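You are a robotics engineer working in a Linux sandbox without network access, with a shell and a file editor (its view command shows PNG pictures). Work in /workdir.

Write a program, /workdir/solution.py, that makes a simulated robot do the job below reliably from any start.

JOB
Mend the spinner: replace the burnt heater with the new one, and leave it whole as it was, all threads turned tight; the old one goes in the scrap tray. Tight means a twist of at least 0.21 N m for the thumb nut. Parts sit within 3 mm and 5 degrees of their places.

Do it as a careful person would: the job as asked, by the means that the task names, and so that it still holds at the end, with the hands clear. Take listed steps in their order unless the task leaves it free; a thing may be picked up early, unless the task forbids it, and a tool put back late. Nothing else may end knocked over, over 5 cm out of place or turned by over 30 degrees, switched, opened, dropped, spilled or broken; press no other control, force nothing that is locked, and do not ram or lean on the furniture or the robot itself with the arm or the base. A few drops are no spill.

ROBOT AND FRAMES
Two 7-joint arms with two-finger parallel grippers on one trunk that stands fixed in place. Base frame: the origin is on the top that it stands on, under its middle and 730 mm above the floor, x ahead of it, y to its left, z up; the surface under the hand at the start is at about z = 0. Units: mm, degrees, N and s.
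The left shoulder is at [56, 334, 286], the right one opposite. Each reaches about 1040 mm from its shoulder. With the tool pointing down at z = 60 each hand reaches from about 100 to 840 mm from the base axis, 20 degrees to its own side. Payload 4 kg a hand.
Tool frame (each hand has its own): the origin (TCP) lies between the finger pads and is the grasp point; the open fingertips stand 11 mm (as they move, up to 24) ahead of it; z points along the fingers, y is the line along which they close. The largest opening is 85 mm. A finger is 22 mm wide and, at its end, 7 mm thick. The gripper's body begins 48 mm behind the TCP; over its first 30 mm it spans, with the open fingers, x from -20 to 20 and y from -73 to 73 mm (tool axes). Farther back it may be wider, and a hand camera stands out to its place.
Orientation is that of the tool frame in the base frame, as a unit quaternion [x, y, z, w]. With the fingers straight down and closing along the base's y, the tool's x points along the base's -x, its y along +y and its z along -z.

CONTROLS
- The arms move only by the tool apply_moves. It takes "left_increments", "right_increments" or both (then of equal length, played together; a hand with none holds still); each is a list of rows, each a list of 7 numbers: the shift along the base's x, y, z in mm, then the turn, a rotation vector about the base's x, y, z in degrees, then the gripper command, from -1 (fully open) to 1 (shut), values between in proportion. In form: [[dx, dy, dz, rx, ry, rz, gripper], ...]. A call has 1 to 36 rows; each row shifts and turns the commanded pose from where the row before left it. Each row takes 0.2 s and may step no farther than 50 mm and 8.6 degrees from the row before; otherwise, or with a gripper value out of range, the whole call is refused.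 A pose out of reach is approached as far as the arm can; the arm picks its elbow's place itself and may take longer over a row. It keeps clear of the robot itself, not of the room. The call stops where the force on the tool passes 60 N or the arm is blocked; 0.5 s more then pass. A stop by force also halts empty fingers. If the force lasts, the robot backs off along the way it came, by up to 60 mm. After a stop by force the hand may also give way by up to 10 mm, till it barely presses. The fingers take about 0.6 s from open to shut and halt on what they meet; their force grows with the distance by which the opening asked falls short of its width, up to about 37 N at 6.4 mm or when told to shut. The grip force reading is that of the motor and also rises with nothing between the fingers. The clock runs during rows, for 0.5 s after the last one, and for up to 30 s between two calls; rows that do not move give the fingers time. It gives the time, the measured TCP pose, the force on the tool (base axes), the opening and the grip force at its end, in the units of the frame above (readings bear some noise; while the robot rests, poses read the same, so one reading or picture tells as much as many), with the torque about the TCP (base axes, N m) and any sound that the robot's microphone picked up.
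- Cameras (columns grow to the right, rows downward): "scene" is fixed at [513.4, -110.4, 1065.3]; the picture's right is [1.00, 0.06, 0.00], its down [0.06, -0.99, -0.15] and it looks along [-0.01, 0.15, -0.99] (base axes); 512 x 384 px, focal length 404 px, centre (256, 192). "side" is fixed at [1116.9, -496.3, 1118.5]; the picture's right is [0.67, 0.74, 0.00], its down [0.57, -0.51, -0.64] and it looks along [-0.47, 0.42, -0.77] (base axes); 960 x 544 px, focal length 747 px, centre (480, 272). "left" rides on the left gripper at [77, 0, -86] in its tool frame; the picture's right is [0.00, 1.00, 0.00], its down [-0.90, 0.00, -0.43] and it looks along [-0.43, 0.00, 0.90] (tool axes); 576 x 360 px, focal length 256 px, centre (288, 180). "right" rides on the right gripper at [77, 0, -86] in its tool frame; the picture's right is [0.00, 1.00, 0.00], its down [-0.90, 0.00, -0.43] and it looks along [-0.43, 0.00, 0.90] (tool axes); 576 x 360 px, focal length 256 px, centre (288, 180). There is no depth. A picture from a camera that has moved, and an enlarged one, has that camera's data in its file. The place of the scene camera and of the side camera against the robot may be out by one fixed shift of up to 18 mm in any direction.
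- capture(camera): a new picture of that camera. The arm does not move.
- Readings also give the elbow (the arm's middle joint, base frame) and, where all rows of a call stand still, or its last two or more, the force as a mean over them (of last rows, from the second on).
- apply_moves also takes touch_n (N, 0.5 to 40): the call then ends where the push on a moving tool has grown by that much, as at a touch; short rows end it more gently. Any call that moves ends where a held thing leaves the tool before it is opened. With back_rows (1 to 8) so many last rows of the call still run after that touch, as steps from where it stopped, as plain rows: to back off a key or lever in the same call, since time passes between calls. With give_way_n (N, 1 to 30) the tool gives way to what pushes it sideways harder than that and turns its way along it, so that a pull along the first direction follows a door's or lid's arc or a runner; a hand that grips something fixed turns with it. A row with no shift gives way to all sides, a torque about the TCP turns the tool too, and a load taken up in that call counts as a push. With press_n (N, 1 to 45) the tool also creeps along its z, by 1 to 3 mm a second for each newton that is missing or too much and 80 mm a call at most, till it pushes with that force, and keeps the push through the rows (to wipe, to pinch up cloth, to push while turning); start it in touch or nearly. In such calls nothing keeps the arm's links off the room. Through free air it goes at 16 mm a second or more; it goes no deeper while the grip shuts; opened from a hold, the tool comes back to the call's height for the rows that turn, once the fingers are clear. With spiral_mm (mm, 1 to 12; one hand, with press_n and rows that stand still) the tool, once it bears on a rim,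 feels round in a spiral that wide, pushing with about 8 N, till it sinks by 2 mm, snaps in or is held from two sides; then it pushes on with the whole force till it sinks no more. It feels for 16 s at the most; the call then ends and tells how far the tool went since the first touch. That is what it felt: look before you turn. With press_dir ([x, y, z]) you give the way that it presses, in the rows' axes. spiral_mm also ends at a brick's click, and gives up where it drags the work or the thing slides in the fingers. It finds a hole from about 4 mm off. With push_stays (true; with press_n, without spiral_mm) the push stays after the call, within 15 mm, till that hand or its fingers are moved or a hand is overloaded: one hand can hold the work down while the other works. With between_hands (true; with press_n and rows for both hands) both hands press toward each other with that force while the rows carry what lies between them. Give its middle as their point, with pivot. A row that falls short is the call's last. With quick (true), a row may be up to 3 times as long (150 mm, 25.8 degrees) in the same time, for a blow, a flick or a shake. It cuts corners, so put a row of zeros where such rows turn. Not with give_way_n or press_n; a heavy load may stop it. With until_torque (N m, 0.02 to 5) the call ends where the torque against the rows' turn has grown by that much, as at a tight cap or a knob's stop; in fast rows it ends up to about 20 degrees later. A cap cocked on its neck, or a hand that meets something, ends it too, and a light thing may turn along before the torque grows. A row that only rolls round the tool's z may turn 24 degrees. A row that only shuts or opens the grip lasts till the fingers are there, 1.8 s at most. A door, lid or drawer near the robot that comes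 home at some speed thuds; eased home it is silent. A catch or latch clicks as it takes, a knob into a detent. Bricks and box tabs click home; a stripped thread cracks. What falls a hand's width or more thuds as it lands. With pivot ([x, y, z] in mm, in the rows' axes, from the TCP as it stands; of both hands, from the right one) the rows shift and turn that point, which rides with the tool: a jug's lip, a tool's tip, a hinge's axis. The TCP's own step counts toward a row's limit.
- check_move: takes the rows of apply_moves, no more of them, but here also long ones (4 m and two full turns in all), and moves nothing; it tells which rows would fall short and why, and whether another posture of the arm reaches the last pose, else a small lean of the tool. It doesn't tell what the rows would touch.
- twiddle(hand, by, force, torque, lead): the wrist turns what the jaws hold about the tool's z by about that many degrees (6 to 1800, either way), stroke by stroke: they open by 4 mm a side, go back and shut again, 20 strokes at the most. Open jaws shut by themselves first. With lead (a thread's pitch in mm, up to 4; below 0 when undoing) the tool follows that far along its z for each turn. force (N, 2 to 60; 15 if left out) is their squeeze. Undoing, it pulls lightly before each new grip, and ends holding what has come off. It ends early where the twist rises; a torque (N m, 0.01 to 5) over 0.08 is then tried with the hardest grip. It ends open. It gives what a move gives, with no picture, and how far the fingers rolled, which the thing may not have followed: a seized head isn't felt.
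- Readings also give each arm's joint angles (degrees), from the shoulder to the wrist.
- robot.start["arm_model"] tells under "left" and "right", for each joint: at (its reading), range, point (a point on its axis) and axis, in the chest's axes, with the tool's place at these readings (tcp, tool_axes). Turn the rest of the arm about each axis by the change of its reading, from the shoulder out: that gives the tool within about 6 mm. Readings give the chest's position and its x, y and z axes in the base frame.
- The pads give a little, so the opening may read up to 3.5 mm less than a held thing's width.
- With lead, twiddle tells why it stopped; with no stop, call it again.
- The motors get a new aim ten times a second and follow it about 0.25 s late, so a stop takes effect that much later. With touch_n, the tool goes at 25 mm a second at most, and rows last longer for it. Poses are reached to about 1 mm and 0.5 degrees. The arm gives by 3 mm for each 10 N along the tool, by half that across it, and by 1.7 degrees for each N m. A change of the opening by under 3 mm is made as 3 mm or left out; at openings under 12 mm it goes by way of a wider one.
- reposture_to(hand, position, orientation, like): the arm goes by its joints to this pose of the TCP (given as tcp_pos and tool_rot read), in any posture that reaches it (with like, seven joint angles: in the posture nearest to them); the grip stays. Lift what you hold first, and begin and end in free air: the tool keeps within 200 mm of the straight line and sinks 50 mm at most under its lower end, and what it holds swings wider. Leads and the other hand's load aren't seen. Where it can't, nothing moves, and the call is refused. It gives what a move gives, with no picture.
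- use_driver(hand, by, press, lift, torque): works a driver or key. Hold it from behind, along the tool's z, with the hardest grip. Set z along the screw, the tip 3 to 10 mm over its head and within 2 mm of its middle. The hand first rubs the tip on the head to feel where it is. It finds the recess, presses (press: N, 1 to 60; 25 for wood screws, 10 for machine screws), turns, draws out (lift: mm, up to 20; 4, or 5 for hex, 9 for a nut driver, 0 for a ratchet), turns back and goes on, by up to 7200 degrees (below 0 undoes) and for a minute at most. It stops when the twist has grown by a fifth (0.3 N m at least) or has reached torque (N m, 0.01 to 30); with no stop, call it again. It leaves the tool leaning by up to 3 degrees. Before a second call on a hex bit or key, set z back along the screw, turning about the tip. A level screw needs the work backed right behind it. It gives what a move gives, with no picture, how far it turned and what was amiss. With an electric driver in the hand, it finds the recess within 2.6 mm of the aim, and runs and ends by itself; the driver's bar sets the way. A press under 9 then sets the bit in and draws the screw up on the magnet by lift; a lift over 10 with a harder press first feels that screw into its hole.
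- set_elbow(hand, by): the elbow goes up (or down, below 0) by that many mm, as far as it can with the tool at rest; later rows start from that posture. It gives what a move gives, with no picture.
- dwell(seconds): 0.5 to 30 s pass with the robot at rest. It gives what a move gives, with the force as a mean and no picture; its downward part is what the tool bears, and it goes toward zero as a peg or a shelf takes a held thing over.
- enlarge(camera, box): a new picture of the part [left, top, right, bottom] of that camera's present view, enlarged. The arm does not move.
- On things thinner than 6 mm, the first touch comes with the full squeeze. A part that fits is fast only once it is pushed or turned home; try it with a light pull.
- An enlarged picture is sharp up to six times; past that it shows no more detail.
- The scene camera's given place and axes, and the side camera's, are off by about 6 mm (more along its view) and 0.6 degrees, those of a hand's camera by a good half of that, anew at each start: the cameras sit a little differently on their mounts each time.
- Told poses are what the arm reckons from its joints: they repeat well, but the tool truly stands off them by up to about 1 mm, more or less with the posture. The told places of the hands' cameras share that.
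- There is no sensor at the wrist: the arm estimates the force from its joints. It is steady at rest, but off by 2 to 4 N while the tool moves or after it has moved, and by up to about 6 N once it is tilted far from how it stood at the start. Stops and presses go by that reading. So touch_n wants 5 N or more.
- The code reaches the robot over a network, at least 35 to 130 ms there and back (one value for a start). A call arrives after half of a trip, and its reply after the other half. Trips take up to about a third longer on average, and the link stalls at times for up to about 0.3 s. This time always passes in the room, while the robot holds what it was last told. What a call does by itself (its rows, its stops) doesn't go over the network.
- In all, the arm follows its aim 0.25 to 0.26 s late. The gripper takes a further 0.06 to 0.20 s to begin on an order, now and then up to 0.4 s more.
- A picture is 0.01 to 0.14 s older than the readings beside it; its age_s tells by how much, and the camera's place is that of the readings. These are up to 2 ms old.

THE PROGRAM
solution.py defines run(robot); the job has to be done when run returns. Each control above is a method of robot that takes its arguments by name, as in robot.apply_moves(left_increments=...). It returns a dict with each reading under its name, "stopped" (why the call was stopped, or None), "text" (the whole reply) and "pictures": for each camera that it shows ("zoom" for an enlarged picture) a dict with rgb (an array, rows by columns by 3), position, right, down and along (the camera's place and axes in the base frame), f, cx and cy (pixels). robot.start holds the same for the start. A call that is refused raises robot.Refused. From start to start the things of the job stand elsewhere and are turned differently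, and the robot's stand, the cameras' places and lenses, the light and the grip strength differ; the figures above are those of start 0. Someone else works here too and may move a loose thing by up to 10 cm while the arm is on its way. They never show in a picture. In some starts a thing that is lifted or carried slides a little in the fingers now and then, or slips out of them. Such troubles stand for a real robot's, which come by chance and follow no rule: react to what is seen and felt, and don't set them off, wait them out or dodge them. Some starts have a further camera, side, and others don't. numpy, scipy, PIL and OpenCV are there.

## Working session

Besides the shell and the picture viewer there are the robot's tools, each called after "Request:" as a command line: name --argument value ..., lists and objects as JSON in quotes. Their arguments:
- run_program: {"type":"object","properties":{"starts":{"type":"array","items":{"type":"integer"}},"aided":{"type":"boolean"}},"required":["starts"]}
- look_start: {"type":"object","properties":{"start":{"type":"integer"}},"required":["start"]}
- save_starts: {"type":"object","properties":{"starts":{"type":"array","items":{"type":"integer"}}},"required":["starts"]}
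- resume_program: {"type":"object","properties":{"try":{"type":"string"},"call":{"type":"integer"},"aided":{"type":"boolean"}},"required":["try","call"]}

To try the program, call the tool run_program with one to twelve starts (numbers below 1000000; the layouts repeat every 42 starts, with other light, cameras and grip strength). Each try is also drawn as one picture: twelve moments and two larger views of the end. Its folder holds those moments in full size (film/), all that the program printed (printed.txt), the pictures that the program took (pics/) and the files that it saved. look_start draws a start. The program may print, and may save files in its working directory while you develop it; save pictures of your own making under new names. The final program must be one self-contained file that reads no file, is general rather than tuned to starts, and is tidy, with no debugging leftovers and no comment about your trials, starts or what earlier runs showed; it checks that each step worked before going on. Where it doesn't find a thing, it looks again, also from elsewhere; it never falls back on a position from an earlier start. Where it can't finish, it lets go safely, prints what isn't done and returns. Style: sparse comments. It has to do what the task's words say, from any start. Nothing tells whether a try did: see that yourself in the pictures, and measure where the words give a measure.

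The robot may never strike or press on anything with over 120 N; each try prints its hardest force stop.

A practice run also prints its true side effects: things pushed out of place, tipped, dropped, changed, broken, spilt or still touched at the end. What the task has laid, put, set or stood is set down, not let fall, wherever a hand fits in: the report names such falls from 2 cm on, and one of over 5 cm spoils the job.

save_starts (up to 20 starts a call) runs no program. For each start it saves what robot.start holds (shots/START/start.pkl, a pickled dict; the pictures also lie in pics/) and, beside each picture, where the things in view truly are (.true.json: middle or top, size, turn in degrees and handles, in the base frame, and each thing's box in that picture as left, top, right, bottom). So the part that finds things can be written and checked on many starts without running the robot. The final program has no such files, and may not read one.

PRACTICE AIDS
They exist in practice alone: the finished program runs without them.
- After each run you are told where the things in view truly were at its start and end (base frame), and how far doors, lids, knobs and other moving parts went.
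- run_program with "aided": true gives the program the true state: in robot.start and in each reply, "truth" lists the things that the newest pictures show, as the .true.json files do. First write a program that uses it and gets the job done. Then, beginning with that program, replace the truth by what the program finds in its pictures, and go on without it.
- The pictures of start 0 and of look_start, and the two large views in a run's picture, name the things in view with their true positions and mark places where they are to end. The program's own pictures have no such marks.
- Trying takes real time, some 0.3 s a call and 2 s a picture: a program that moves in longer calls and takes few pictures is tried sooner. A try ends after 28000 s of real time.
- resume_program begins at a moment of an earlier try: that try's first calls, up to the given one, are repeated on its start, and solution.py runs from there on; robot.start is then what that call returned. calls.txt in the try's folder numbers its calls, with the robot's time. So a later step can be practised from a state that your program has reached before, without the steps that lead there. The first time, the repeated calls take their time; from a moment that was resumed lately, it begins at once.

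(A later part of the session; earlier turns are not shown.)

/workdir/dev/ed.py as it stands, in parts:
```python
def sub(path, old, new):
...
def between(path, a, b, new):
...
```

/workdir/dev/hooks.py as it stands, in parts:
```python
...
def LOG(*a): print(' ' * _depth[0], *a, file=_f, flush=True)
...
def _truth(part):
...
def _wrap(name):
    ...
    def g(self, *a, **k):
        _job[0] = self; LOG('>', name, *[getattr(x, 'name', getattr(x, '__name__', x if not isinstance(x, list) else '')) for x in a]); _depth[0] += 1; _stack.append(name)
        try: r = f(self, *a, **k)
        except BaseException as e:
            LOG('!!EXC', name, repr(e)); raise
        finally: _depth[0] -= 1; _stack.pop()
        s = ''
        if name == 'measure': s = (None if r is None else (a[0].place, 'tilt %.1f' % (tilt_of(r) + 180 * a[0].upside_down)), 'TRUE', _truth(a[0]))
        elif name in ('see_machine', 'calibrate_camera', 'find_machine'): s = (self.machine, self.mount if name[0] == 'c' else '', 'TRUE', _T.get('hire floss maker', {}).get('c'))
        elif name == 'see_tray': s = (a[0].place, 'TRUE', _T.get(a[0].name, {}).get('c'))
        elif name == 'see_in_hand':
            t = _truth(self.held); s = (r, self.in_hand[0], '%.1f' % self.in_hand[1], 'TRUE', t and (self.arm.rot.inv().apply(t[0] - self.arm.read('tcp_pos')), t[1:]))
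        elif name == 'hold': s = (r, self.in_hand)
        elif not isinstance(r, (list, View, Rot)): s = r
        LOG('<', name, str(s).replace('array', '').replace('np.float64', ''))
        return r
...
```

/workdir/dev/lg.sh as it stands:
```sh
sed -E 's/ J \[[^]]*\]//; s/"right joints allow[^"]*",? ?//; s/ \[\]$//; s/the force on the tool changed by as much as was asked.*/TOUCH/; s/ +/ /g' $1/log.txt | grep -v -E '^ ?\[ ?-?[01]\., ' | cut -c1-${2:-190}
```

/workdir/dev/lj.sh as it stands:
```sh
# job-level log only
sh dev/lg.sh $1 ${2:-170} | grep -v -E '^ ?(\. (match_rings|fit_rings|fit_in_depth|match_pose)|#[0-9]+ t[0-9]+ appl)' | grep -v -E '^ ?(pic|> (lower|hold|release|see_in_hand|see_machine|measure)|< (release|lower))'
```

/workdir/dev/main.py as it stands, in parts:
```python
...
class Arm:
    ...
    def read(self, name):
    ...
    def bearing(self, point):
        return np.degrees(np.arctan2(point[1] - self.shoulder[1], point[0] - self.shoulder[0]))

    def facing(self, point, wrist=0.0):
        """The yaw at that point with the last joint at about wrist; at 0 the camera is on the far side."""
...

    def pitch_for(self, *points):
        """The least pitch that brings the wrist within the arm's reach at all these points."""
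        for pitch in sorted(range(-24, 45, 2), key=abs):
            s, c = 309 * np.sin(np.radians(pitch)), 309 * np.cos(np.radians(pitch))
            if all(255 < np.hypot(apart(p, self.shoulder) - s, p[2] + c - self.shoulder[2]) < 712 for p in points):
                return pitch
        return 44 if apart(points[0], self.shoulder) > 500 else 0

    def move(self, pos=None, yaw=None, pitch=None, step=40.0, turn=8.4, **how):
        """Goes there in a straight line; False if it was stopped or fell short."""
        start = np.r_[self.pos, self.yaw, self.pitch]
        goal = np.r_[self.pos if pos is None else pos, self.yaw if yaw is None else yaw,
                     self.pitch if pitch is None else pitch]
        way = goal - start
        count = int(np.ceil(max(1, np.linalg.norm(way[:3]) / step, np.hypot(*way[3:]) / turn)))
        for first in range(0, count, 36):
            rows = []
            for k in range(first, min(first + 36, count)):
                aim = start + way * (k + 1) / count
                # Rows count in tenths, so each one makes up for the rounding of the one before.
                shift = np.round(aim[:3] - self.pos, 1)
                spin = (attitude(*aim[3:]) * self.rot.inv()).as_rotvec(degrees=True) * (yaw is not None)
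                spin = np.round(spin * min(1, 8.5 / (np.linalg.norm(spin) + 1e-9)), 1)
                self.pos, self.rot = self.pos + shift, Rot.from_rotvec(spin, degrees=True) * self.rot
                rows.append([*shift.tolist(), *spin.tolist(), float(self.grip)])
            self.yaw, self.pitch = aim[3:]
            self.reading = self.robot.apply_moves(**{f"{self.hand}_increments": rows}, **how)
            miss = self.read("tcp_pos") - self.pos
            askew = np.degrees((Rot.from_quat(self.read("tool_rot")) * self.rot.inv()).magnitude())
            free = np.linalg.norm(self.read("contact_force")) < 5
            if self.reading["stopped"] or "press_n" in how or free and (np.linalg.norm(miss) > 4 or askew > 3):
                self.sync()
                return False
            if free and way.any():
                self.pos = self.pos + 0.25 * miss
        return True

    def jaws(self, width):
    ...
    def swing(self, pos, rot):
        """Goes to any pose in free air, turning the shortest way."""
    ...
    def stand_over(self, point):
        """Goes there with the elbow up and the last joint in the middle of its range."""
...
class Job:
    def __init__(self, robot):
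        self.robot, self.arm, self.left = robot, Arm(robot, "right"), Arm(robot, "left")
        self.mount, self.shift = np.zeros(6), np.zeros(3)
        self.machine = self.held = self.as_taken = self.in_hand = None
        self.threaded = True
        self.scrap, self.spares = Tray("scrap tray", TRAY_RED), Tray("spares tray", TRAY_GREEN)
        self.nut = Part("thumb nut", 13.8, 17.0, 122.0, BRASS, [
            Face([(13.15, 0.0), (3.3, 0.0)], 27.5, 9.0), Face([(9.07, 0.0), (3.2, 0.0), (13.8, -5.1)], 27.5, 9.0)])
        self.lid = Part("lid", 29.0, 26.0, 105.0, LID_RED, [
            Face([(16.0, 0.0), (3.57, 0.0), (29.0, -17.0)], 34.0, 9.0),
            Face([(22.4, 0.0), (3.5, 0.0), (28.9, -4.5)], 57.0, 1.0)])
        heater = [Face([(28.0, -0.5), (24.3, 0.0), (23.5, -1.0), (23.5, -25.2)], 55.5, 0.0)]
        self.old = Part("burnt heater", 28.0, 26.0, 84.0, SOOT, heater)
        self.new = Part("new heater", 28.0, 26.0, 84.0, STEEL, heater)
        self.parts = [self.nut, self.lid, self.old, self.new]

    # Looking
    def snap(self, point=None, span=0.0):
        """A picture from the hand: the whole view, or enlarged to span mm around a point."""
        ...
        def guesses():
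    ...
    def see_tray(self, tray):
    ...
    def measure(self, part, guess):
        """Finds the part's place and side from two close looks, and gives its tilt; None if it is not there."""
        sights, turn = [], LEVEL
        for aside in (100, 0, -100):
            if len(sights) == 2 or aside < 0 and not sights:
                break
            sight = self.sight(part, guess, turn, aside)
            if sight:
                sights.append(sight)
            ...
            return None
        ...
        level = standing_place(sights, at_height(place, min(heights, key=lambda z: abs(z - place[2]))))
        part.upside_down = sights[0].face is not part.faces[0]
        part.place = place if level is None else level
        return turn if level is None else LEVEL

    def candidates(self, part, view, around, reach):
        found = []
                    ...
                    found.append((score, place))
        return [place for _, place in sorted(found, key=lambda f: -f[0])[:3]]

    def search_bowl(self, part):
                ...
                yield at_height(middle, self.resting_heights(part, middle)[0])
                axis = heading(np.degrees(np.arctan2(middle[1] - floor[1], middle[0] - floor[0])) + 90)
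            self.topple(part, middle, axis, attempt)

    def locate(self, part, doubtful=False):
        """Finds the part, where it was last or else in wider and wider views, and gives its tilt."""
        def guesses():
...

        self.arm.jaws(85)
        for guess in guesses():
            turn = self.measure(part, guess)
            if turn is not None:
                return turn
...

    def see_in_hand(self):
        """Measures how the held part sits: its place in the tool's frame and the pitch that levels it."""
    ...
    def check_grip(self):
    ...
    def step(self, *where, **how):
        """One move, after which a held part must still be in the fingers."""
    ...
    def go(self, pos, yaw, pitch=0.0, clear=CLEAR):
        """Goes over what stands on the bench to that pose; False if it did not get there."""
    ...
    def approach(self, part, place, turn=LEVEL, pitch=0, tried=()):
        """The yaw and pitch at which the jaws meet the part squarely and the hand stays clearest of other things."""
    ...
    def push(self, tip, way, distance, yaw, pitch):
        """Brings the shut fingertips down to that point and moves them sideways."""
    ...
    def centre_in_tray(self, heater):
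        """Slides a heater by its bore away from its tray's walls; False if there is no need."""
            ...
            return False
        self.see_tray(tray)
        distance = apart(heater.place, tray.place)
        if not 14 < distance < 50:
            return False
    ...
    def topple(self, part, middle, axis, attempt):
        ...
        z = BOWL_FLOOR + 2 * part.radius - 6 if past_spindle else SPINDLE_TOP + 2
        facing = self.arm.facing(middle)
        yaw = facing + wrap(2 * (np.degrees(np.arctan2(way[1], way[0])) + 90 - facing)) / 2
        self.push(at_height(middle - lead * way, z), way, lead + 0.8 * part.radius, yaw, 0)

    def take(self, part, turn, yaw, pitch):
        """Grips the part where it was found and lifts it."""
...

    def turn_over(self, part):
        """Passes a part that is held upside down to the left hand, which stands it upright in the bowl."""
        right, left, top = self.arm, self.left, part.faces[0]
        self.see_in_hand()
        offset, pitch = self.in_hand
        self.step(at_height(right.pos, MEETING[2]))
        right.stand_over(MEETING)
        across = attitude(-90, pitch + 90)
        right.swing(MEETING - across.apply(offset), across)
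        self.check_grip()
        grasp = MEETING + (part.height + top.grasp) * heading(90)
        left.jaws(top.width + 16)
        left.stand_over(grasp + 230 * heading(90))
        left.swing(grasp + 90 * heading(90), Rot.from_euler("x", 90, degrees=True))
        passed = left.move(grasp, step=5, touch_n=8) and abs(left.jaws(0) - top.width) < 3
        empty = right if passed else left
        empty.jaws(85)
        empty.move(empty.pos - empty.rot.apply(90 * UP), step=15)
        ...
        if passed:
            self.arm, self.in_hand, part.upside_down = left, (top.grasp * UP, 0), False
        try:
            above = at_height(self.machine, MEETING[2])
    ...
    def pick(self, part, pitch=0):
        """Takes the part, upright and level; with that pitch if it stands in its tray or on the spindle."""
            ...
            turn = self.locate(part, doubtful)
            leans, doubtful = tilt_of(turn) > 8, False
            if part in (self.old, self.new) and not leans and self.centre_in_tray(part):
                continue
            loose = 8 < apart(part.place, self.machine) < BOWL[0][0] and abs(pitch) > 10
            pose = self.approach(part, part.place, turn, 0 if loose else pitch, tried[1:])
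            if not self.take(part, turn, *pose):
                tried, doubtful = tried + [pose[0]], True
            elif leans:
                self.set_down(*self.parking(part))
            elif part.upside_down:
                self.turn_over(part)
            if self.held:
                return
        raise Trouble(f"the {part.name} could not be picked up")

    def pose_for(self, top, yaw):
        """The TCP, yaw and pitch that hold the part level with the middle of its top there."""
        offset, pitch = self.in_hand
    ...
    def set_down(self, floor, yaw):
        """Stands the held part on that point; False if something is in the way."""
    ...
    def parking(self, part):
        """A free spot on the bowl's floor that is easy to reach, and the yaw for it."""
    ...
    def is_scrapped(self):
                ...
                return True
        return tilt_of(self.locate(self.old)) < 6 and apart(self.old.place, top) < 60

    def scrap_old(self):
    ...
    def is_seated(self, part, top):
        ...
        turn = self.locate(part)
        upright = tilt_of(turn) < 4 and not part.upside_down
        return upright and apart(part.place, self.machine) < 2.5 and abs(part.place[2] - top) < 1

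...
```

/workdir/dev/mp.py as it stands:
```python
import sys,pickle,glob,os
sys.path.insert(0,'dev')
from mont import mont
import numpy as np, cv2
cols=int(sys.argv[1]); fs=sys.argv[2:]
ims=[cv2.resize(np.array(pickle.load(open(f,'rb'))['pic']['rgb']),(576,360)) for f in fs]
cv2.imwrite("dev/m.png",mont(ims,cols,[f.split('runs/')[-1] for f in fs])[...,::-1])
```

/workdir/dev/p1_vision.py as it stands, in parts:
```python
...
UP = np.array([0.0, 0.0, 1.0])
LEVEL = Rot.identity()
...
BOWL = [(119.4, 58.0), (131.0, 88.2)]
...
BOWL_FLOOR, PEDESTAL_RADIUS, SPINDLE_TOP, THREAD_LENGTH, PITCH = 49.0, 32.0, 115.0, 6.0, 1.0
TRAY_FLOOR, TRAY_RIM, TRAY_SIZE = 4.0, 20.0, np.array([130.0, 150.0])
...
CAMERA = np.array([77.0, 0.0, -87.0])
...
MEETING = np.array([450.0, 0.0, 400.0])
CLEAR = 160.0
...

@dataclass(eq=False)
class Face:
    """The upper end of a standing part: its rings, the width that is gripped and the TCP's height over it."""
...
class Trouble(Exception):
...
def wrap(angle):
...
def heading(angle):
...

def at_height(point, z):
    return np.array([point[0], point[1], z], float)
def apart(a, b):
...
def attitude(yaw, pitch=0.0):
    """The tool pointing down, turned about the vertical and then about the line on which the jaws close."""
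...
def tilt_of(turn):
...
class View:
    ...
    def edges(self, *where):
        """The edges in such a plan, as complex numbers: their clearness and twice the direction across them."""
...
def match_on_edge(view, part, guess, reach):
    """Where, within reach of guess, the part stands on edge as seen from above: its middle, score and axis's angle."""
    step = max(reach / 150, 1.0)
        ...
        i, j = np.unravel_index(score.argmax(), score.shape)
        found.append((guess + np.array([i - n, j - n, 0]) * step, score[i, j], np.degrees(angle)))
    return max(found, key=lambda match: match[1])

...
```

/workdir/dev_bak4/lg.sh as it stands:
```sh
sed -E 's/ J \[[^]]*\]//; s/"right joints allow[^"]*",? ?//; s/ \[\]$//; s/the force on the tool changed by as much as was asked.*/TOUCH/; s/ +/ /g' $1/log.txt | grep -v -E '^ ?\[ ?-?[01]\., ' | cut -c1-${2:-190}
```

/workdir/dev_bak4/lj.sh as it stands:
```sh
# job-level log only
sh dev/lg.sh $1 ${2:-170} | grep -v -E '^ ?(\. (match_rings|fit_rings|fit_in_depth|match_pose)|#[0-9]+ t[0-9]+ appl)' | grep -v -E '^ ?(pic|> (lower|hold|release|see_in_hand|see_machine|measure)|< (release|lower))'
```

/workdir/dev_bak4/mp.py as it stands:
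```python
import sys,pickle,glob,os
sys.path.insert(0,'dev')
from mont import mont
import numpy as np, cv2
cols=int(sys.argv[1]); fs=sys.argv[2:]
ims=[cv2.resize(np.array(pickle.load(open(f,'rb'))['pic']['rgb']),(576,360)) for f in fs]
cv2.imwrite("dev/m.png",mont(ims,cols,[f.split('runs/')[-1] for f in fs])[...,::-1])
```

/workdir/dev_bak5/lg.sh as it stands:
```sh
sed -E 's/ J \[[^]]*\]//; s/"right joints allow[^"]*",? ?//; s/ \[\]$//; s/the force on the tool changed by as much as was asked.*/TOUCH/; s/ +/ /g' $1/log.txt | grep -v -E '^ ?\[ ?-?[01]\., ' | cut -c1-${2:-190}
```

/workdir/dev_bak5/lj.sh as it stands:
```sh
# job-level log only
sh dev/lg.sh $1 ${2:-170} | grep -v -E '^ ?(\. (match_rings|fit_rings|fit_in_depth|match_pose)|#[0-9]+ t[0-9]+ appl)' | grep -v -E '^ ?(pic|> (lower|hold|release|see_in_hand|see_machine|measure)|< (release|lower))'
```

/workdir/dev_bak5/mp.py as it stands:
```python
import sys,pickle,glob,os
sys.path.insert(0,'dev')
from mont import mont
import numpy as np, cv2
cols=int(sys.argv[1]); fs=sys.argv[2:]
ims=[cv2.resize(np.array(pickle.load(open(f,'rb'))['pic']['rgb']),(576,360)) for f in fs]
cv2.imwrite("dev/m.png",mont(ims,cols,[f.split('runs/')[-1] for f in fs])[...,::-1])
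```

```bash
cd /workdir && python3 - <<'EOF'
exec(open('dev/ed.py').read())
between(P,'@dataclass(eq=False)\nclass Part:','@dataclass(eq=False)\nclass Tray:','''# A heater on edge is pinched by its two ends; its place is then its middle.
ON_EDGE = Face([], 26.0, 36.0)


@dataclass(eq=False)
class Part:
    """A round part, with its top and, if that looks different, its underside. Its place is the upper face's middle."""
    name: str
    radius: float
    height: float
    seat: float
    colour: tuple
    faces: list
    place: np.ndarray = None

    def __post_init__(self):
        self.face = self.faces[0]

    @property
    def upright(self):
        return self.face is self.faces[0]


''')
between(A,'    def pitch_for(','    def move(','''    def pitch_for(self, *points, yaw=None):
        """The least pitch that brings the wrist within the arm's reach at all these points."""
        for pitch in sorted(range(-24, 45, 2), key=abs):
            wrists = [p - attitude(self.facing(p) if yaw is None else yaw, pitch).apply(309 * UP) for p in points]
            if all(255 < np.linalg.norm(wrist - self.shoulder) < 712 for wrist in wrists):
                return pitch
        return 44 if apart(points[0], self.shoulder) > 500 else 0

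    def yaw_along(self, way, point):
        """The yaw at that point at which the jaws close along that way."""
        return self.facing(point) + wrap(2 * (angle_of(way) + 90 - self.facing(point))) / 2

''')
sub(A,'''        return np.degrees(np.arctan2(point[1] - self.shoulder[1], point[0] - self.shoulder[0]))
''','''        return angle_of(point - self.shoulder)
''')
sub(P,'''def at_height(''','''def angle_of(way):
    return np.degrees(np.arctan2(way[1], way[0]))


def at_height(''')
sub(P,"its middle, score and axis's angle.","its middle, score and turn.")
sub(P,'''        found.append((guess + np.array([i - n, j - n, 0]) * step, score[i, j], np.degrees(angle)))
''','''        turn = Rot.from_euler("yz", [np.pi / 2, angle])
        found.append((guess + np.array([i - n, j - n, 0]) * step, score[i, j], turn))
''')
sub(J,'''heading(np.degrees(np.arctan2(middle[1] - floor[1], middle[0] - floor[0])) + 90)''','''heading(angle_of(middle - floor) + 90)''')
sub(J,'''        facing = self.arm.facing(middle)
        yaw = facing + wrap(2 * (np.degrees(np.arctan2(way[1], way[0])) + 90 - facing)) / 2
        self.push(at_height(middle - lead * way, z), way, lead + 0.8 * part.radius, yaw, 0)
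''','''        self.push(at_height(middle - lead * way, z), way, lead + 0.8 * part.radius, self.arm.yaw_along(way, middle), 0)
''')
sub(J,'''        self.parts = [self.nut, self.lid, self.old, self.new]
''','''        self.heaters = [self.old, self.new]
        self.parts = [self.nut, self.lid, *self.heaters]
''')
sub(J,'''        part.upside_down = sights[0].face is not part.faces[0]
        part.place = place if level is None else level
        return turn if level is None else LEVEL
''','''        part.face, part.place = sights[0].face, place if level is None else level
        return turn if level is None else LEVEL

    def edge_match(self, part, view, around, reach):
        """The best match of the part on edge, be it in the bowl or outside: its middle, score and turn."""
        def on_floor(z):
            middle, score, turn = match_on_edge(view, part, at_height(around, z + part.radius), reach)
            return middle, score * ((z == BOWL_FLOOR) == (apart(middle, self.machine) < BOWL[0][0])), turn

        return max(map(on_floor, (TRAY_FLOOR / 2, BOWL_FLOOR)), key=lambda found: found[1])

    def measure_on_edge(self, part, guess):
        """Finds a heater that stands on edge near guess from straight above, and gives its turn; else None."""
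        for reach, least in ((120, 0.2), (30, 0.3), (10, 0.35)):
            yaw = self.arm.facing(guess)
            self.go(at_height(guess, 400) - attitude(yaw, 25).apply(CAMERA), yaw, 25)
            guess, score, turn = self.edge_match(part, self.snap(guess, 2 * reach + 80), guess, reach)
            if score < least:
                return None
        part.face, part.place = ON_EDGE, guess
        return turn
''')
sub(J,'''        return [place for _, place in sorted(found, key=lambda f: -f[0])[:3]]
''','''        if part in self.heaters:
            middle, score, _ = self.edge_match(part, view, around, reach)
            found += [(score, middle)] * int(score > 0.3)
        return [place for _, place in sorted(found, key=lambda f: -f[0])[:3]]
''')
sub(J,'''        for guess in guesses():
            turn = self.measure(part, guess)
''','''        part.face = part.faces[0]
        for guess in guesses():
            turn = self.measure(part, guess)
            if turn is None and part in self.heaters:
                turn = self.measure_on_edge(part, guess)
''')
between(J,'    def turn_over(','        passed = left.move(','''    def turn_over(self, part):
        """Passes a part that is held upside down or on edge to the left hand, which stands it upright in the bowl."""
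        right, left, top = self.arm, self.left, part.faces[0]
        if part.face is ON_EDGE:
            across, depth, roll = attitude(-180), part.height / 2, -90
        else:
            self.see_in_hand()
            across, depth, roll = attitude(-90, self.in_hand[1] + 90), part.height, 0
        self.step(at_height(right.pos, MEETING[2]))
        right.stand_over(MEETING)
        right.swing(MEETING - across.apply(self.in_hand[0]), across)
        self.check_grip()
        grasp = MEETING + (depth + top.grasp) * heading(90)
        left.jaws(top.width + 22)
        left.stand_over(grasp + 230 * heading(90))
        left.swing(grasp + 90 * heading(90), Rot.from_euler("zx", [roll, 90], degrees=True))
''')
sub(J,'''            self.arm, self.in_hand, part.upside_down = left, (top.grasp * UP, 0), False
''','''            self.arm, self.in_hand, part.face = left, (top.grasp * UP, 0), top
''')
between(J,'''            leans, doubtful = tilt_of(turn) > 8, False''','''            if self.held:
                return
        raise Trouble(f"the {part.name} could not''','''            leans, doubtful = tilt_of(turn) > 8, False
            if part in self.heaters and not leans and self.centre_in_tray(part):
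                continue
            if part.face is ON_EDGE:
                yaw = self.arm.yaw_along(turn.apply(UP), part.place)
                pose = yaw, self.arm.pitch_for(part.place + ON_EDGE.grasp * UP, at_height(part.place, CLEAR), yaw=yaw)
                turn, leans = LEVEL, False
            else:
                loose = 8 < apart(part.place, self.machine) < BOWL[0][0] and abs(pitch) > 10
                pose = self.approach(part, part.place, turn, 0 if loose else pitch, tried[1:])
            if not self.take(part, turn, *pose):
                tried, doubtful = tried + [pose[0]], True
            elif leans:
                self.set_down(*self.parking(part))
            elif not part.upright:
                self.turn_over(part)
''')
sub(J,'''        return tilt_of(self.locate(self.old)) < 6 and apart(self.old.place, top) < 60
''','''        level = tilt_of(self.locate(self.old)) < 6
        return (level or self.old.face is ON_EDGE) and apart(self.old.place, top) < 65
''')
sub(J,'''        self.see_tray(tray)
        if not self.held:
            self.pick(old,''','''        if apart(old.place, self.machine) > BOWL[1][0] and not self.held and self.is_scrapped():
            return True
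        self.see_tray(tray)
        if not self.held:
            self.pick(old,''')
sub(J,'''        upright = tilt_of(turn) < 4 and not part.upside_down
''','''        upright = tilt_of(turn) < 4 and part.upright
''')
sub(H,"if name == 'measure': s = (None if r is None else (a[0].place, 'tilt %.1f' % (tilt_of(r) + 180 * a[0].upside_down)), 'TRUE', _truth(a[0]))","if name == 'measure': s = (None if r is None else (a[0].place, 'tilt %.1f' % (tilt_of(r) + 180 * (not a[0].upright))), 'TRUE', _truth(a[0]))\n        elif name == 'measure_on_edge': s = (None if r is None else (a[0].place, 'axis %.0f' % angle_of(r.apply(UP))), 'TRUE', [_T.get(a[0].name, {}).get(k) for k in ('c', 'tilt', 'yaw')])\n        elif name == 'edge_match': s = (r[0], '%.2f' % r[1], '%.0f' % angle_of(r[2].apply(UP)))")
EOF
cat > dev/edges.py <<'EOF'


# ---- dev: let heaters fall on edge on purpose, to practise the recovery
_rng = [None]; _plan = {}
_go = Job.go
def _go2(self, pos, yaw, pitch=0.0, clear=CLEAR):
    if _rng[0] is None:
        _rng[0] = np.random.default_rng(int(sum(abs(np.array(t.get('centre', [0]))).sum() for t in self.robot.start['truth'] if t['name'] == 'hire floss maker')) + 1000 * SALT)
        for n in ['burnt heater', 'new heater']: _plan[n] = list(_rng[0].permutation(['tray', 'bench', 'bowl'])[:COUNT])
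    part, arm, r = self.held, self.arm, _rng[0]
    p = part and _plan.get(part.name)
    if p and arm.hand == 'right' and apart(pos, arm.pos) > 40 and part.upright and 'pick' not in _stack:
        where = p.pop(); tray = self.scrap if part is self.old else self.spares
        way = (tray.place - self.machine) * [1, 1, 0]; L = np.linalg.norm(way); way /= L
        spot = {'tray': tray.place + [*r.uniform(-20, 20, 2), 0], 'bench': self.machine + r.uniform(175, max(176, L - 110)) * way + r.uniform(-40, 40) * np.cross(way, UP), 'bowl': self.machine + 75 * heading(angle_of(-way) + 180 + r.uniform(-60, 60))}[where]
        spot = at_height(spot, 175 if where == 'bowl' else 140)
        y = arm.facing(spot); d = apart(spot, arm.shoulder)
        y += r.uniform(-35, 35) if d > 560 else r.uniform(20, 40) if d > 480 else r.uniform(50, 65)
        self.step(at_height(arm.pos, 260)); self.step(at_height(spot, 260), y, 40); self.step(at_height(spot, 260), y, TIP); self.step(spot, step=10, touch_n=8)
        LOG('!!DROP', part.name, where, arm.pos, arm.pitch)
        arm.jaws(85); arm.move(at_height(arm.pos, 260)); arm.move(arm.pos, arm.facing(arm.pos), 0); arm.jaws(0); self.check_grip()
    return _go(self, pos, yaw, pitch, clear)
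Job.go = _go2
EOF
cat > dev/build.sh <<'EOF'
cd /workdir; cat dev/p1_vision.py dev/p2_arm.py dev/p3_job.py > dev/main.py
if [ "$1" = final ]; then cp dev/main.py solution.py
elif [ "$1" = slips ]; then (cat dev/main.py dev/hooks.py dev/slips.py; echo "SALT, COUNT = $2, $3") > solution.py
elif [ "$1" = edges ]; then (cat dev/main.py dev/hooks.py dev/edges.py; echo "SALT, COUNT, TIP = $2, $3, $4") > solution.py
elif [ "$1" = moves ]; then (cat dev/main.py dev/hooks.py dev/moves.py; echo "SALT = $2") > solution.py
else cat dev/main.py dev/hooks.py > solution.py; fi
python3 -m py_compile solution.py && wc -l dev/main.py; awk 'length > 120 {print "long line "FNR}' dev/main.py
EOF
grep -n "upside_down" dev/p*.py dev/hooks.py dev/moves.py dev/slips.py; sh dev/build.sh edges 1 1 88
```

```text
1193 dev/main.py
```

Request:
run_program --starts '[1,3,16,18,29,32]' --aided true

```text
start 1: the program ran to its end; ended at 1420 s after 553 calls; force stops 0; side effects: maker band on the floor; maker burnt was dropped, not set down; picture: runs/028_start1/film.png
truly, at the start (base frame, mm): hire floss maker middle [443.0, 4.0, 58.0], turned -22.0 degrees; new heater middle [168.0, 55.0, 17.0], turned 9.0 degrees; spinner lid middle [443.0, 4.0, 92.0], turned -22.0 degrees; thumb nut middle [443.0, 4.0, 114.0], turned -22.0 degrees; burnt heater middle [443.0, 4.0, 71.0], turned -22.0 degrees; scrap tray top [767.0, 19.0, 4.0], turned 7.0 degrees; favour jar lid middle [400.0, 315.0, 81.0], turned -180.0 degrees; favour jar middle [400.0, 315.0, 43.0], turned -180.0 degrees; kraft party bag middle [240.0, 315.0, 59.0]; spares tray middle [167.0, 59.0, 11.0], turned 9.0 degrees; floss maker leaflet middle [750.0, 298.0, 133.0], turned 4.0 degrees
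truly, at the end (base frame, mm): hire floss maker middle [443.0, 5.0, 58.0], turned -22.0 degrees; new heater middle [457.0, 1695.0, -717.0], turned 111.0 degrees; spinner lid middle [514.0, 17.0, 62.0], turned -54.0 degrees; thumb nut middle [444.0, 82.0, 58.0], turned 104.0 degrees; burnt heater middle [752.0, 20.0, 17.0], turned -139.0 degrees; scrap tray top [766.0, 20.0, 4.0], turned 7.0 degrees; spares tray middle [167.0, 59.0, 11.0], turned 9.0 degrees; kraft party bag middle [240.0, 315.0, 59.0]; favour jar lid middle [400.0, 315.0, 81.0], turned -180.0 degrees; favour jar middle [400.0, 315.0, 43.0], turned -180.0 degrees
the burnt heater slipped out of the fingers
the new heater slipped out of the fingers
Stopped: the new heater could not be picked up. Not done: fit the new heater; put the lid on; screw the thumb nut tight; check the scrap tray.

start 3: the program ran to its end; ended at 730 s after 357 calls; force stops 0; side effects: maker burnt was dropped, not set down; picture: runs/028_start3/film.png
truly, at the start (base frame, mm): hire floss maker middle [449.0, -44.0, 58.0], turned 27.0 degrees; new heater middle [165.0, 99.0, 17.0], turned -25.0 degrees; spinner lid middle [449.0, -44.0, 92.0], turned 27.0 degrees; thumb nut middle [449.0, -44.0, 114.0], turned 27.0 degrees; burnt heater middle [449.0, -44.0, 71.0], turned 27.0 degrees; scrap tray top [765.0, 68.0, 4.0], turned 15.0 degrees; favour jar lid middle [400.0, 315.0, 81.0], turned -180.0 degrees; kraft party bag middle [240.0, 315.0, 59.0]; favour jar middle [400.0, 315.0, 43.0], turned -180.0 degrees; spares tray middle [166.0, 103.0, 11.0], turned -25.0 degrees
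truly, at the end (base frame, mm): hire floss maker middle [449.0, -44.0, 58.0], turned 27.0 degrees; new heater middle [450.0, -44.0, 71.0], turned 75.0 degrees; spinner lid middle [450.0, -44.0, 92.0], turned 13.0 degrees; thumb nut middle [449.0, -44.0, 113.0], turned 71.0 degrees; burnt heater middle [728.0, 34.0, 17.0], turned -104.0 degrees; scrap tray top [765.0, 68.0, 4.0], turned 15.0 degrees; scrap tray middle [765.0, 68.0, 11.0], turned 15.0 degrees; floss maker leaflet middle [736.0, 292.0, 133.0], turned 2.0 degrees; favour jar lid middle [400.0, 315.0, 81.0], turned -180.0 degrees; kraft party bag middle [240.0, 315.0, 59.0]; favour jar middle [400.0, 315.0, 43.0], turned -180.0 degrees
the burnt heater slipped out of the fingers
the new heater slipped out of the fingers
The spinner is mended.

start 16: the program ran to its end; ended at 810 s after 398 calls; force stops 0; side effects: none; picture: runs/028_start16/film.png
truly, at the start (base frame, mm): hire floss maker middle [281.0, -159.0, 58.0], turned -33.0 degrees; new heater middle [151.0, 130.0, 17.0], turned -45.0 degrees; spinner lid middle [281.0, -159.0, 92.0], turned -33.0 degrees; thumb nut middle [281.0, -159.0, 114.0], turned -33.0 degrees; burnt heater middle [281.0, -159.0, 71.0], turned -33.0 degrees; scrap tray top [566.0, -324.0, 4.0], turned -46.0 degrees; favour jar lid middle [506.0, 81.0, 81.0], turned 135.0 degrees; favour jar middle [506.0, 81.0, 43.0], turned 135.0 degrees; kraft party bag middle [392.0, 194.0, 59.0]
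truly, at the end (base frame, mm): hire floss maker middle [281.0, -159.0, 58.0], turned -33.0 degrees; new heater middle [281.0, -159.0, 71.0], turned -65.0 degrees; spinner lid middle [281.0, -159.0, 92.0], turned -44.0 degrees; thumb nut middle [281.0, -159.0, 113.0], turned 9.0 degrees; burnt heater middle [566.0, -323.0, 17.0], turned 118.0 degrees; scrap tray top [566.0, -324.0, 4.0], turned -46.0 degrees; scrap tray middle [566.0, -324.0, 11.0], turned -46.0 degrees; floss maker leaflet middle [742.0, -206.0, 133.0], turned -47.0 degrees
the burnt heater slipped out of the fingers
the new heater slipped out of the fingers
The spinner is mended.

start 18: the program ran to its end; ended at 337 s after 150 calls; force stops 0; side effects: maker burnt was dropped, not set down; picture: runs/028_start18/film.png
truly, at the start (base frame, mm): hire floss maker middle [302.0, -127.0, 58.0], turned -89.0 degrees; new heater middle [287.0, 234.0, 17.0], turned -112.0 degrees; spinner lid middle [302.0, -127.0, 92.0], turned -89.0 degrees; thumb nut middle [302.0, -127.0, 114.0], turned -89.0 degrees; burnt heater middle [302.0, -127.0, 71.0], turned -89.0 degrees; scrap tray top [349.0, -394.0, 4.0], turned -98.0 degrees; favour jar lid middle [565.0, -50.0, 81.0], turned 90.0 degrees; kraft party bag middle [565.0, 110.0, 59.0]; favour jar middle [565.0, -50.0, 43.0], turned 90.0 degrees; floss maker leaflet middle [547.0, -442.0, 133.0], turned -91.0 degrees; scrap tray middle [349.0, -394.0, 11.0], turned -98.0 degrees; spares tray middle [291.0, 233.0, 11.0], turned -112.0 degrees
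truly, at the end (base frame, mm): hire floss maker middle [302.0, -127.0, 58.0], turned -89.0 degrees; new heater middle [287.0, 234.0, 17.0], turned -112.0 degrees; spinner lid middle [373.0, -116.0, 62.0], turned 179.0 degrees; thumb nut middle [304.0, -49.0, 58.0], turned 43.0 degrees; burnt heater middle [363.0, -277.0, 13.0], turned -48.0 degrees; scrap tray top [349.0, -394.0, 4.0], turned -98.0 degrees; scrap tray middle [349.0, -394.0, 11.0], turned -98.0 degrees; floss maker leaflet middle [547.0, -442.0, 133.0], turned -91.0 degrees; favour jar lid middle [565.0, -50.0, 81.0], turned 90.0 degrees; favour jar middle [565.0, -50.0, 43.0], turned 90.0 degrees; favour box middle [412.0, 630.0, 33.0], turned 3.0 degrees
the burnt heater slipped out of the fingers
Stopped: the scrap tray was lost from view. Not done: put the burnt heater in the scrap tray; fit the new heater; put the lid on; screw the thumb nut tight; check the scrap tray.

start 29: the program ran to its end; ended at 821 s after 386 calls; force stops 0; side effects: none; picture: runs/028_start29/film.png
truly, at the start (base frame, mm): hire floss maker middle [394.0, -244.0, 58.0], turned -46.0 degrees; new heater middle [178.0, -22.0, 17.0], turned -36.0 degrees; spinner lid middle [394.0, -244.0, 92.0], turned -46.0 degrees; thumb nut middle [394.0, -244.0, 114.0], turned -46.0 degrees; burnt heater middle [394.0, -244.0, 71.0], turned -46.0 degrees; scrap tray top [604.0, -380.0, 4.0], turned -53.0 degrees; favour jar lid middle [506.0, 11.0, 81.0], turned 135.0 degrees; favour jar middle [506.0, 11.0, 43.0], turned 135.0 degrees; kraft party bag middle [392.0, 124.0, 59.0]; floss maker leaflet middle [688.0, -183.0, 133.0], turned -44.0 degrees
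truly, at the end (base frame, mm): hire floss maker middle [394.0, -244.0, 58.0], turned -46.0 degrees; new heater middle [394.0, -244.0, 71.0], turned -126.0 degrees; spinner lid middle [394.0, -245.0, 92.0], turned -58.0 degrees; thumb nut middle [394.0, -244.0, 113.0], turned -11.0 degrees; burnt heater middle [607.0, -377.0, 17.0], turned 152.0 degrees; scrap tray top [603.0, -380.0, 4.0], turned -53.0 degrees; scrap tray middle [603.0, -380.0, 11.0], turned -53.0 degrees; floss maker leaflet middle [699.0, -172.0, 133.0], turned -43.0 degrees; favour jar lid middle [506.0, 11.0, 81.0], turned 135.0 degrees
truly, parts that move: second chair seat turns from 0 (shut) to 360 (open) degrees: 0 at the start, 0 to 0 on the way, 0 at the end
the burnt heater slipped out of the fingers
the new heater slipped out of the fingers
The spinner is mended.

start 32: the program ran to its end; ended at 1549 s after 750 calls; force stops 0; side effects: maker burnt was dropped, not set down; picture: runs/028_start32/film.png
truly, at the start (base frame, mm): hire floss maker middle [315.0, -187.0, 58.0], turned -15.0 degrees; new heater middle [132.0, 114.0, 17.0], turned -22.0 degrees; spinner lid middle [315.0, -187.0, 92.0], turned -15.0 degrees; thumb nut middle [315.0, -187.0, 114.0], turned -15.0 degrees; burnt heater middle [315.0, -187.0, 71.0], turned -15.0 degrees; scrap tray top [574.0, -327.0, 4.0], turned -33.0 degrees; favour jar lid middle [506.0, 81.0, 81.0], turned 135.0 degrees; favour jar middle [506.0, 81.0, 43.0], turned 135.0 degrees; kraft party bag middle [392.0, 194.0, 59.0]; floss maker leaflet middle [714.0, -165.0, 133.0], turned -48.0 degrees; scrap tray middle [574.0, -327.0, 11.0], turned -33.0 degrees
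truly, at the end (base frame, mm): hire floss maker middle [314.0, -187.0, 58.0], turned -14.0 degrees; new heater middle [314.0, -187.0, 71.0], turned 28.0 degrees; spinner lid middle [314.0, -187.0, 92.0], turned -24.0 degrees; thumb nut middle [238.0, -140.0, 58.0], turned -44.0 degrees; burnt heater middle [574.0, -319.0, 17.0], turned 153.0 degrees; scrap tray top [577.0, -320.0, 4.0], turned -33.0 degrees; favour jar lid middle [506.0, 81.0, 81.0], turned 135.0 degrees; scrap tray middle [577.0, -320.0, 11.0], turned -33.0 degrees; favour jar middle [506.0, 81.0, 43.0], turned 135.0 degrees; spares tray middle [133.0, 117.0, 11.0], turned -22.0 degrees; floss maker leaflet middle [715.0, -164.0, 133.0], turned -48.0 degrees; kraft party bag middle [392.0, 194.0, 59.0]
truly, parts that move: second chair seat turns from 0 (shut) to 360 (open) degrees: 0 at the start, 0 to 0 on the way, 0 at the end
the burnt heater slipped out of the fingers
the new heater slipped out of the fingers
Stopped: the thumb nut did not come off. Not done: screw the thumb nut tight; check the scrap tray.
```

```bash
cd /workdir && for s in 1 3 16 18 29 32; do echo "=== $s"; sh dev/lj.sh runs/028_start$s 150 | grep -E 'DROP|on_edge|edge_match|turn_over|EXC|MOVED|< take|< pick' | grep -v '^ *> ' | head -24; done
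```

```text
=== 1
 < take True
 < pick None
 < take True
 < pick None
 !!DROP burnt heater tray [784.6 30. 140.1] 88.0
 !!EXC set_down Slipped('the burnt heater slipped out of the fingers')
 !!EXC scrap_old Slipped('the burnt heater slipped out of the fingers')
 < take True
 < pick None
 !!DROP new heater tray [176.8 59.8 139.9] 88.0
 !!EXC fit_on Slipped('the new heater slipped out of the fingers')
 !!EXC assemble Slipped('the new heater slipped out of the fingers')
 < edge_match (([139.8, 18.8, 30. ]), '0.40', '100')
 < edge_match (([121.8, 25.8, 30. ]), '0.44', '10')
 < edge_match (([119.8, 25.8, 30. ]), '0.41', '10')
 < measure_on_edge ((([119.8, 25.8, 30. ]), 'axis 10'), 'TRUE', [([ 457., 1695., -717.]), 180, 111.0])
 < take False
 !!MOVED fruit chew bar [-228. -166. 10.] [-275. -170. 10.]
 < edge_match (([157.8, 94.8, 30. ]), '0.45', '100')
 < edge_match (([159.8, 99.8, 30. ]), '0.40', '100')
 < edge_match (([159.8, 99.8, 30. ]), '0.39', '100')
 < measure_on_edge ((([159.8, 99.8, 30. ]), 'axis 100'), 'TRUE', [([ 457., 1695., -717.]), 180, 111.0])
 < take False
 < edge_match (([205.8, 159.8, 30. ]), '0.45', '5')
=== 3
 < take True
 < pick None
 < take True
 < pick None
 !!DROP burnt heater tray [750.7 77.7 139.9] 88.0
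 !!EXC set_down Slipped('the burnt heater slipped out of the fingers')
 !!EXC scrap_old Slipped('the burnt heater slipped out of the fingers')
 < take True
 < pick None
 !!DROP new heater bowl [383.9 -79.4 175.1] 88.0
 !!EXC fit_on Slipped('the new heater slipped out of the fingers')
 !!EXC assemble Slipped('the new heater slipped out of the fingers')
 < edge_match (([371.8, -14.5, 77. ]), '0.31', '0')
 < edge_match (([385.8, -7.5, 77. ]), '0.35', '170')
 < edge_match (([386.8, -7.5, 77. ]), '0.27', '0')
 < measure_on_edge (None, 'TRUE', [([380., -11., 62.]), 0, 8.0])
 < take True
 < pick None
 < take True
 < pick None
 < take True
 < pick None
=== 16
 < take True
 < pick None
 < take True
 < pick None
 !!DROP burnt heater bowl [ 328.6 -216.7 175. ] 88.0
 !!EXC set_down Slipped('the burnt heater slipped out of the fingers')
 !!EXC scrap_old Slipped('the burnt heater slipped out of the fingers')
 < edge_match (([ 346.5, -204.8, 77. ]), '0.71', '90')
 < edge_match (([ 346.5, -203.8, 77. ]), '0.70', '90')
 < edge_match (([ 346.5, -203.8, 77. ]), '0.68', '90')
 < measure_on_edge ((([ 346.5, -203.8, 77. ]), 'axis 90'), 'TRUE', [([ 346., -205., 77.]), 90, -3.0])
 < take True
 < turn_over None
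 < take True
 < pick None
 < take True
 < pick None
 !!DROP new heater tray [170.6 125.8 139.9] 88.0
 !!EXC fit_on Slipped('the new heater slipped out of the fingers')
 !!EXC assemble Slipped('the new heater slipped out of the fingers')
 < take True
 < pick None
 < take True
 < pick None
=== 18
 < take True
 < pick None
 < take True
 < pick None
 !!DROP burnt heater bench [ 324.9 -300.1 139.9] 88.0
 !!EXC set_down Slipped('the burnt heater slipped out of the fingers')
 !!EXC scrap_old Slipped('the burnt heater slipped out of the fingers')
 !!EXC see_tray Trouble('the scrap tray was lost from view')
 !!EXC is_scrapped Trouble('the scrap tray was lost from view')
 !!EXC scrap_old Trouble('the scrap tray was lost from view')
=== 29
 < take True
 < pick None
 < take True
 < pick None
 !!DROP burnt heater tray [ 609.3 -374.3 140.1] 88.0
 !!EXC set_down Slipped('the burnt heater slipped out of the fingers')
 !!EXC scrap_old Slipped('the burnt heater slipped out of the fingers')
 < edge_match (([ 689.2, -341.2, 30. ]), '0.29', '45')
 < edge_match (([ 682.2, -345.2, 30. ]), '0.16', '15')
 < measure_on_edge (None, 'TRUE', [([ 684., -345., 25.]), 30, -10.0])
 < edge_match (([ 508.2, -251.2, 77. ]), '0.20', '60')
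 !!MOVED floss maker leaflet [ 688. -183. 133.] [ 698. -173. 133.]
 < take True
 < take True
 < pick None
 < take True
 < pick None
 !!DROP new heater bowl [ 408.7 -171.2 175.1] 88.0
 !!EXC fit_on Slipped('the new heater slipped out of the fingers')
 !!EXC assemble Slipped('the new heater slipped out of the fingers')
 < take True
 < pick None
 < take True
 < pick None
=== 32
 < take True
 < pick None
 < take True
 < pick None
 !!DROP burnt heater tray [ 561.5 -324.8 139.7] 88.0
 !!EXC set_down Slipped('the burnt heater slipped out of the fingers')
 !!EXC scrap_old Slipped('the burnt heater slipped out of the fingers')
 < edge_match (([ 550.4, -214.9, 30. ]), '0.34', '90')
 < edge_match (([ 555.4, -206.9, 30. ]), '0.16', '70')
 < measure_on_edge (None, 'TRUE', [([ 551., -221., 24.]), 27, -180.0])
 < edge_match (([ 550.4, -218.9, 30. ]), '0.32', '105')
 < take False
 < take False
 < take False
 !!MOVED scrap tray [ 574. -328. 11.] [ 570. -323. 4.]
 < take False
 !!MOVED scrap tray [ 570. -323. 11.] [ 577. -320. 4.]
 < take False
 < edge_match (([ 554.3, -205.7, 30. ]), '0.16', '70')
 < measure_on_edge (None, 'TRUE', [([ 551., -219., 25.]), 29, -178.0])
 < edge_match (([ 406.3, -131.7, 77. ]), '0.22', '80')
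 < edge_match (([ 552.4, -204.7, 30. ]), '0.18', '75')
 < measure_on_edge (None, 'TRUE', [([ 551., -219., 25.]), 29, -178.0])
 < edge_match (([ 625.3, -416. , 30. ]), '0.18', '165')
```

```bash
cd /workdir && sh dev/lg.sh runs/028_start18 200 | sed -n '/DROP/,$p' | head -50; python3 dev/mp.py 3 $(ls runs/028_start18/p*.pkl | tail -n 9)
```

```text
 !!DROP burnt heater bench [ 324.9 -300.1 139.9] 88.0
 #123 t309 appl 1[0. 0. 0. 0. 0. 0.] g-1.00 -> [325.2, -300.6, 139.7] F [0.8, -2.1, -4.1] Mz 0.45 w 85.3 0.0 ['heard: thud']
 #124 t310 appl 4[ 0. 0. 120.1 0. 0. 0. ] g-1.00 -> [324.8, -300.3, 260.3] F [0.8, -2.0, -4.3] Mz 0.35 w 85.3 0.0
 #125 t311 appl 13[ 0. 0. 0. -47.9 69.7 -56.1] g-1.00 -> [324.9, -300.5, 260.3] F [0.8, -1.6, -2.6] Mz 0.33 w 85.3 0.0 ['right hand out of reach, approached as far as the arm can: row 2 (row 2: joint 
 #126 t312 appl 1[0. 0. 0. 0. 0. 0.] g1.00 -> [325.0, -300.5, 260.2] F [0.8, -1.5, -2.6] Mz 0.32 w 0.0 34.6
 #127 t314 appl 1[0. 0. 0. 0. 0. 0.] g-0.68 -> [325.0, -300.5, 260.1] F [0.9, -1.6, -2.7] Mz 0.34 w 72.0 0.0
 !!EXC set_down Slipped('the burnt heater slipped out of the fingers')
 !!EXC scrap_old Slipped('the burnt heater slipped out of the fingers')
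 > scrap_old
 > is_scrapped
 > see_tray scrap tray
 #129 t317 appl 13[-14. -83.6 23.7 -29.5 69.9 -69.9] g-0.68 -> [324.7, -301.4, 260.0] F [1.3, -1.2, -3.3] Mz 0.33 w 72.0 0.1 ['right hand out of reach, approached as far as the arm can: row 1 (row 1: 
 pic 21 {'camera': 'right'}
 . find_tray [ 350. -392.6 4. ] 0.00
 #132 t319 appl 13[-13.8 -82.7 49. -29.5 69.9 -69.9] g-0.68 -> [325.3, -301.9, 260.9] F [0.9, -1.8, -3.4] Mz 0.42 w 72.0 0.0 ['right hand out of reach, approached as far as the arm can: row 1 (row 1: 
 pic 22 {'camera': 'right'}
 . find_tray [ 471.9 -289.5 4. ] 0.00
 #135 t326 appl 13[-14.4 -82.2 73.1 -29. 69.8 -69.6] g-0.68 -> [325.0, -305.6, 259.8] F [1.0, -0.7, -2.6] Mz 0.26 w 72.0 0.0 ['the right upper arm leant on something, up to 53 N', 'hardest press of ba
 pic 23 {'camera': 'right'}
 . find_tray [ 350. -392.6 4. ] 0.00
 pic 24 {'camera': 'scene'}
 pic 25 {'camera': 'side'}
 > search_tray scrap tray 
 . find_tray [ 314. -384.9 4. ] 0.61
 . find_tray [ 347.3 -393.2 4. ] 0.86
 < search_tray None
 #140 t329 appl 13[-16.8 -79. 24.2 -28.2 69. -69.6] g-0.68 -> [324.0, -308.1, 259.2] F [0.8, -2.3, -3.3] Mz 0.5 w 72.0 0.0 ['right hand out of reach, approached as far as the arm can: row 1 (row 1: jo
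 pic 26 {'camera': 'right'}
 . find_tray [ 347.3 -393.2 4. ] 0.00
 #143 t332 appl 13[-15.8 -76.5 49.8 -26.6 68.3 -68.6] g-0.68 -> [319.0, -306.5, 260.7] F [0.7, -2.1, -3.8] Mz 0.5 w 72.0 0.1 ['the right upper arm leant on something, up to 21 N', 'hardest press of ba
 pic 27 {'camera': 'right'}
 . find_tray [ 417. -331.4 4. ] 0.01
 #146 t334 appl 13[-10.8 -78.1 73.3 -25.1 66.6 -68.2] g-0.68 -> [319.1, -307.6, 262.1] F [0.8, -2.1, -4.5] Mz 0.39 w 72.0 0.2 ['right hand out of reach, approached as far as the arm can: row 1 (row 1:
 pic 28 {'camera': 'right'}
 . find_tray [ 413.2 -332.3 4. ] 0.02
 !!EXC see_tray Trouble('the scrap tray was lost from view')
 !!EXC is_scrapped Trouble('the scrap tray was lost from view')
 !!EXC scrap_old Trouble('the scrap tray was lost from view')
 > withdraw
 #149 t336 appl 1[0. 0. 0. 0. 0. 0.] g-1.00 -> [318.9, -307.7, 262.0] F [0.9, -1.9, -4.4] Mz 0.38 w 84.8 0.0 ['hardest press of base, trunk or arm so far: 46 N', 'stops so far: 3']
 #150 t337 appl 1[0. 0. 0. 0. 0. 0.] g-1.00 -> [318.9, -307.7, 262.0] F [0.8, -2.2, -4.5] Mz 0.4 w 84.8 0.1 ['hardest press of base, trunk or arm so far: 46 N', 'stops so far: 3']
 < withdraw None
```

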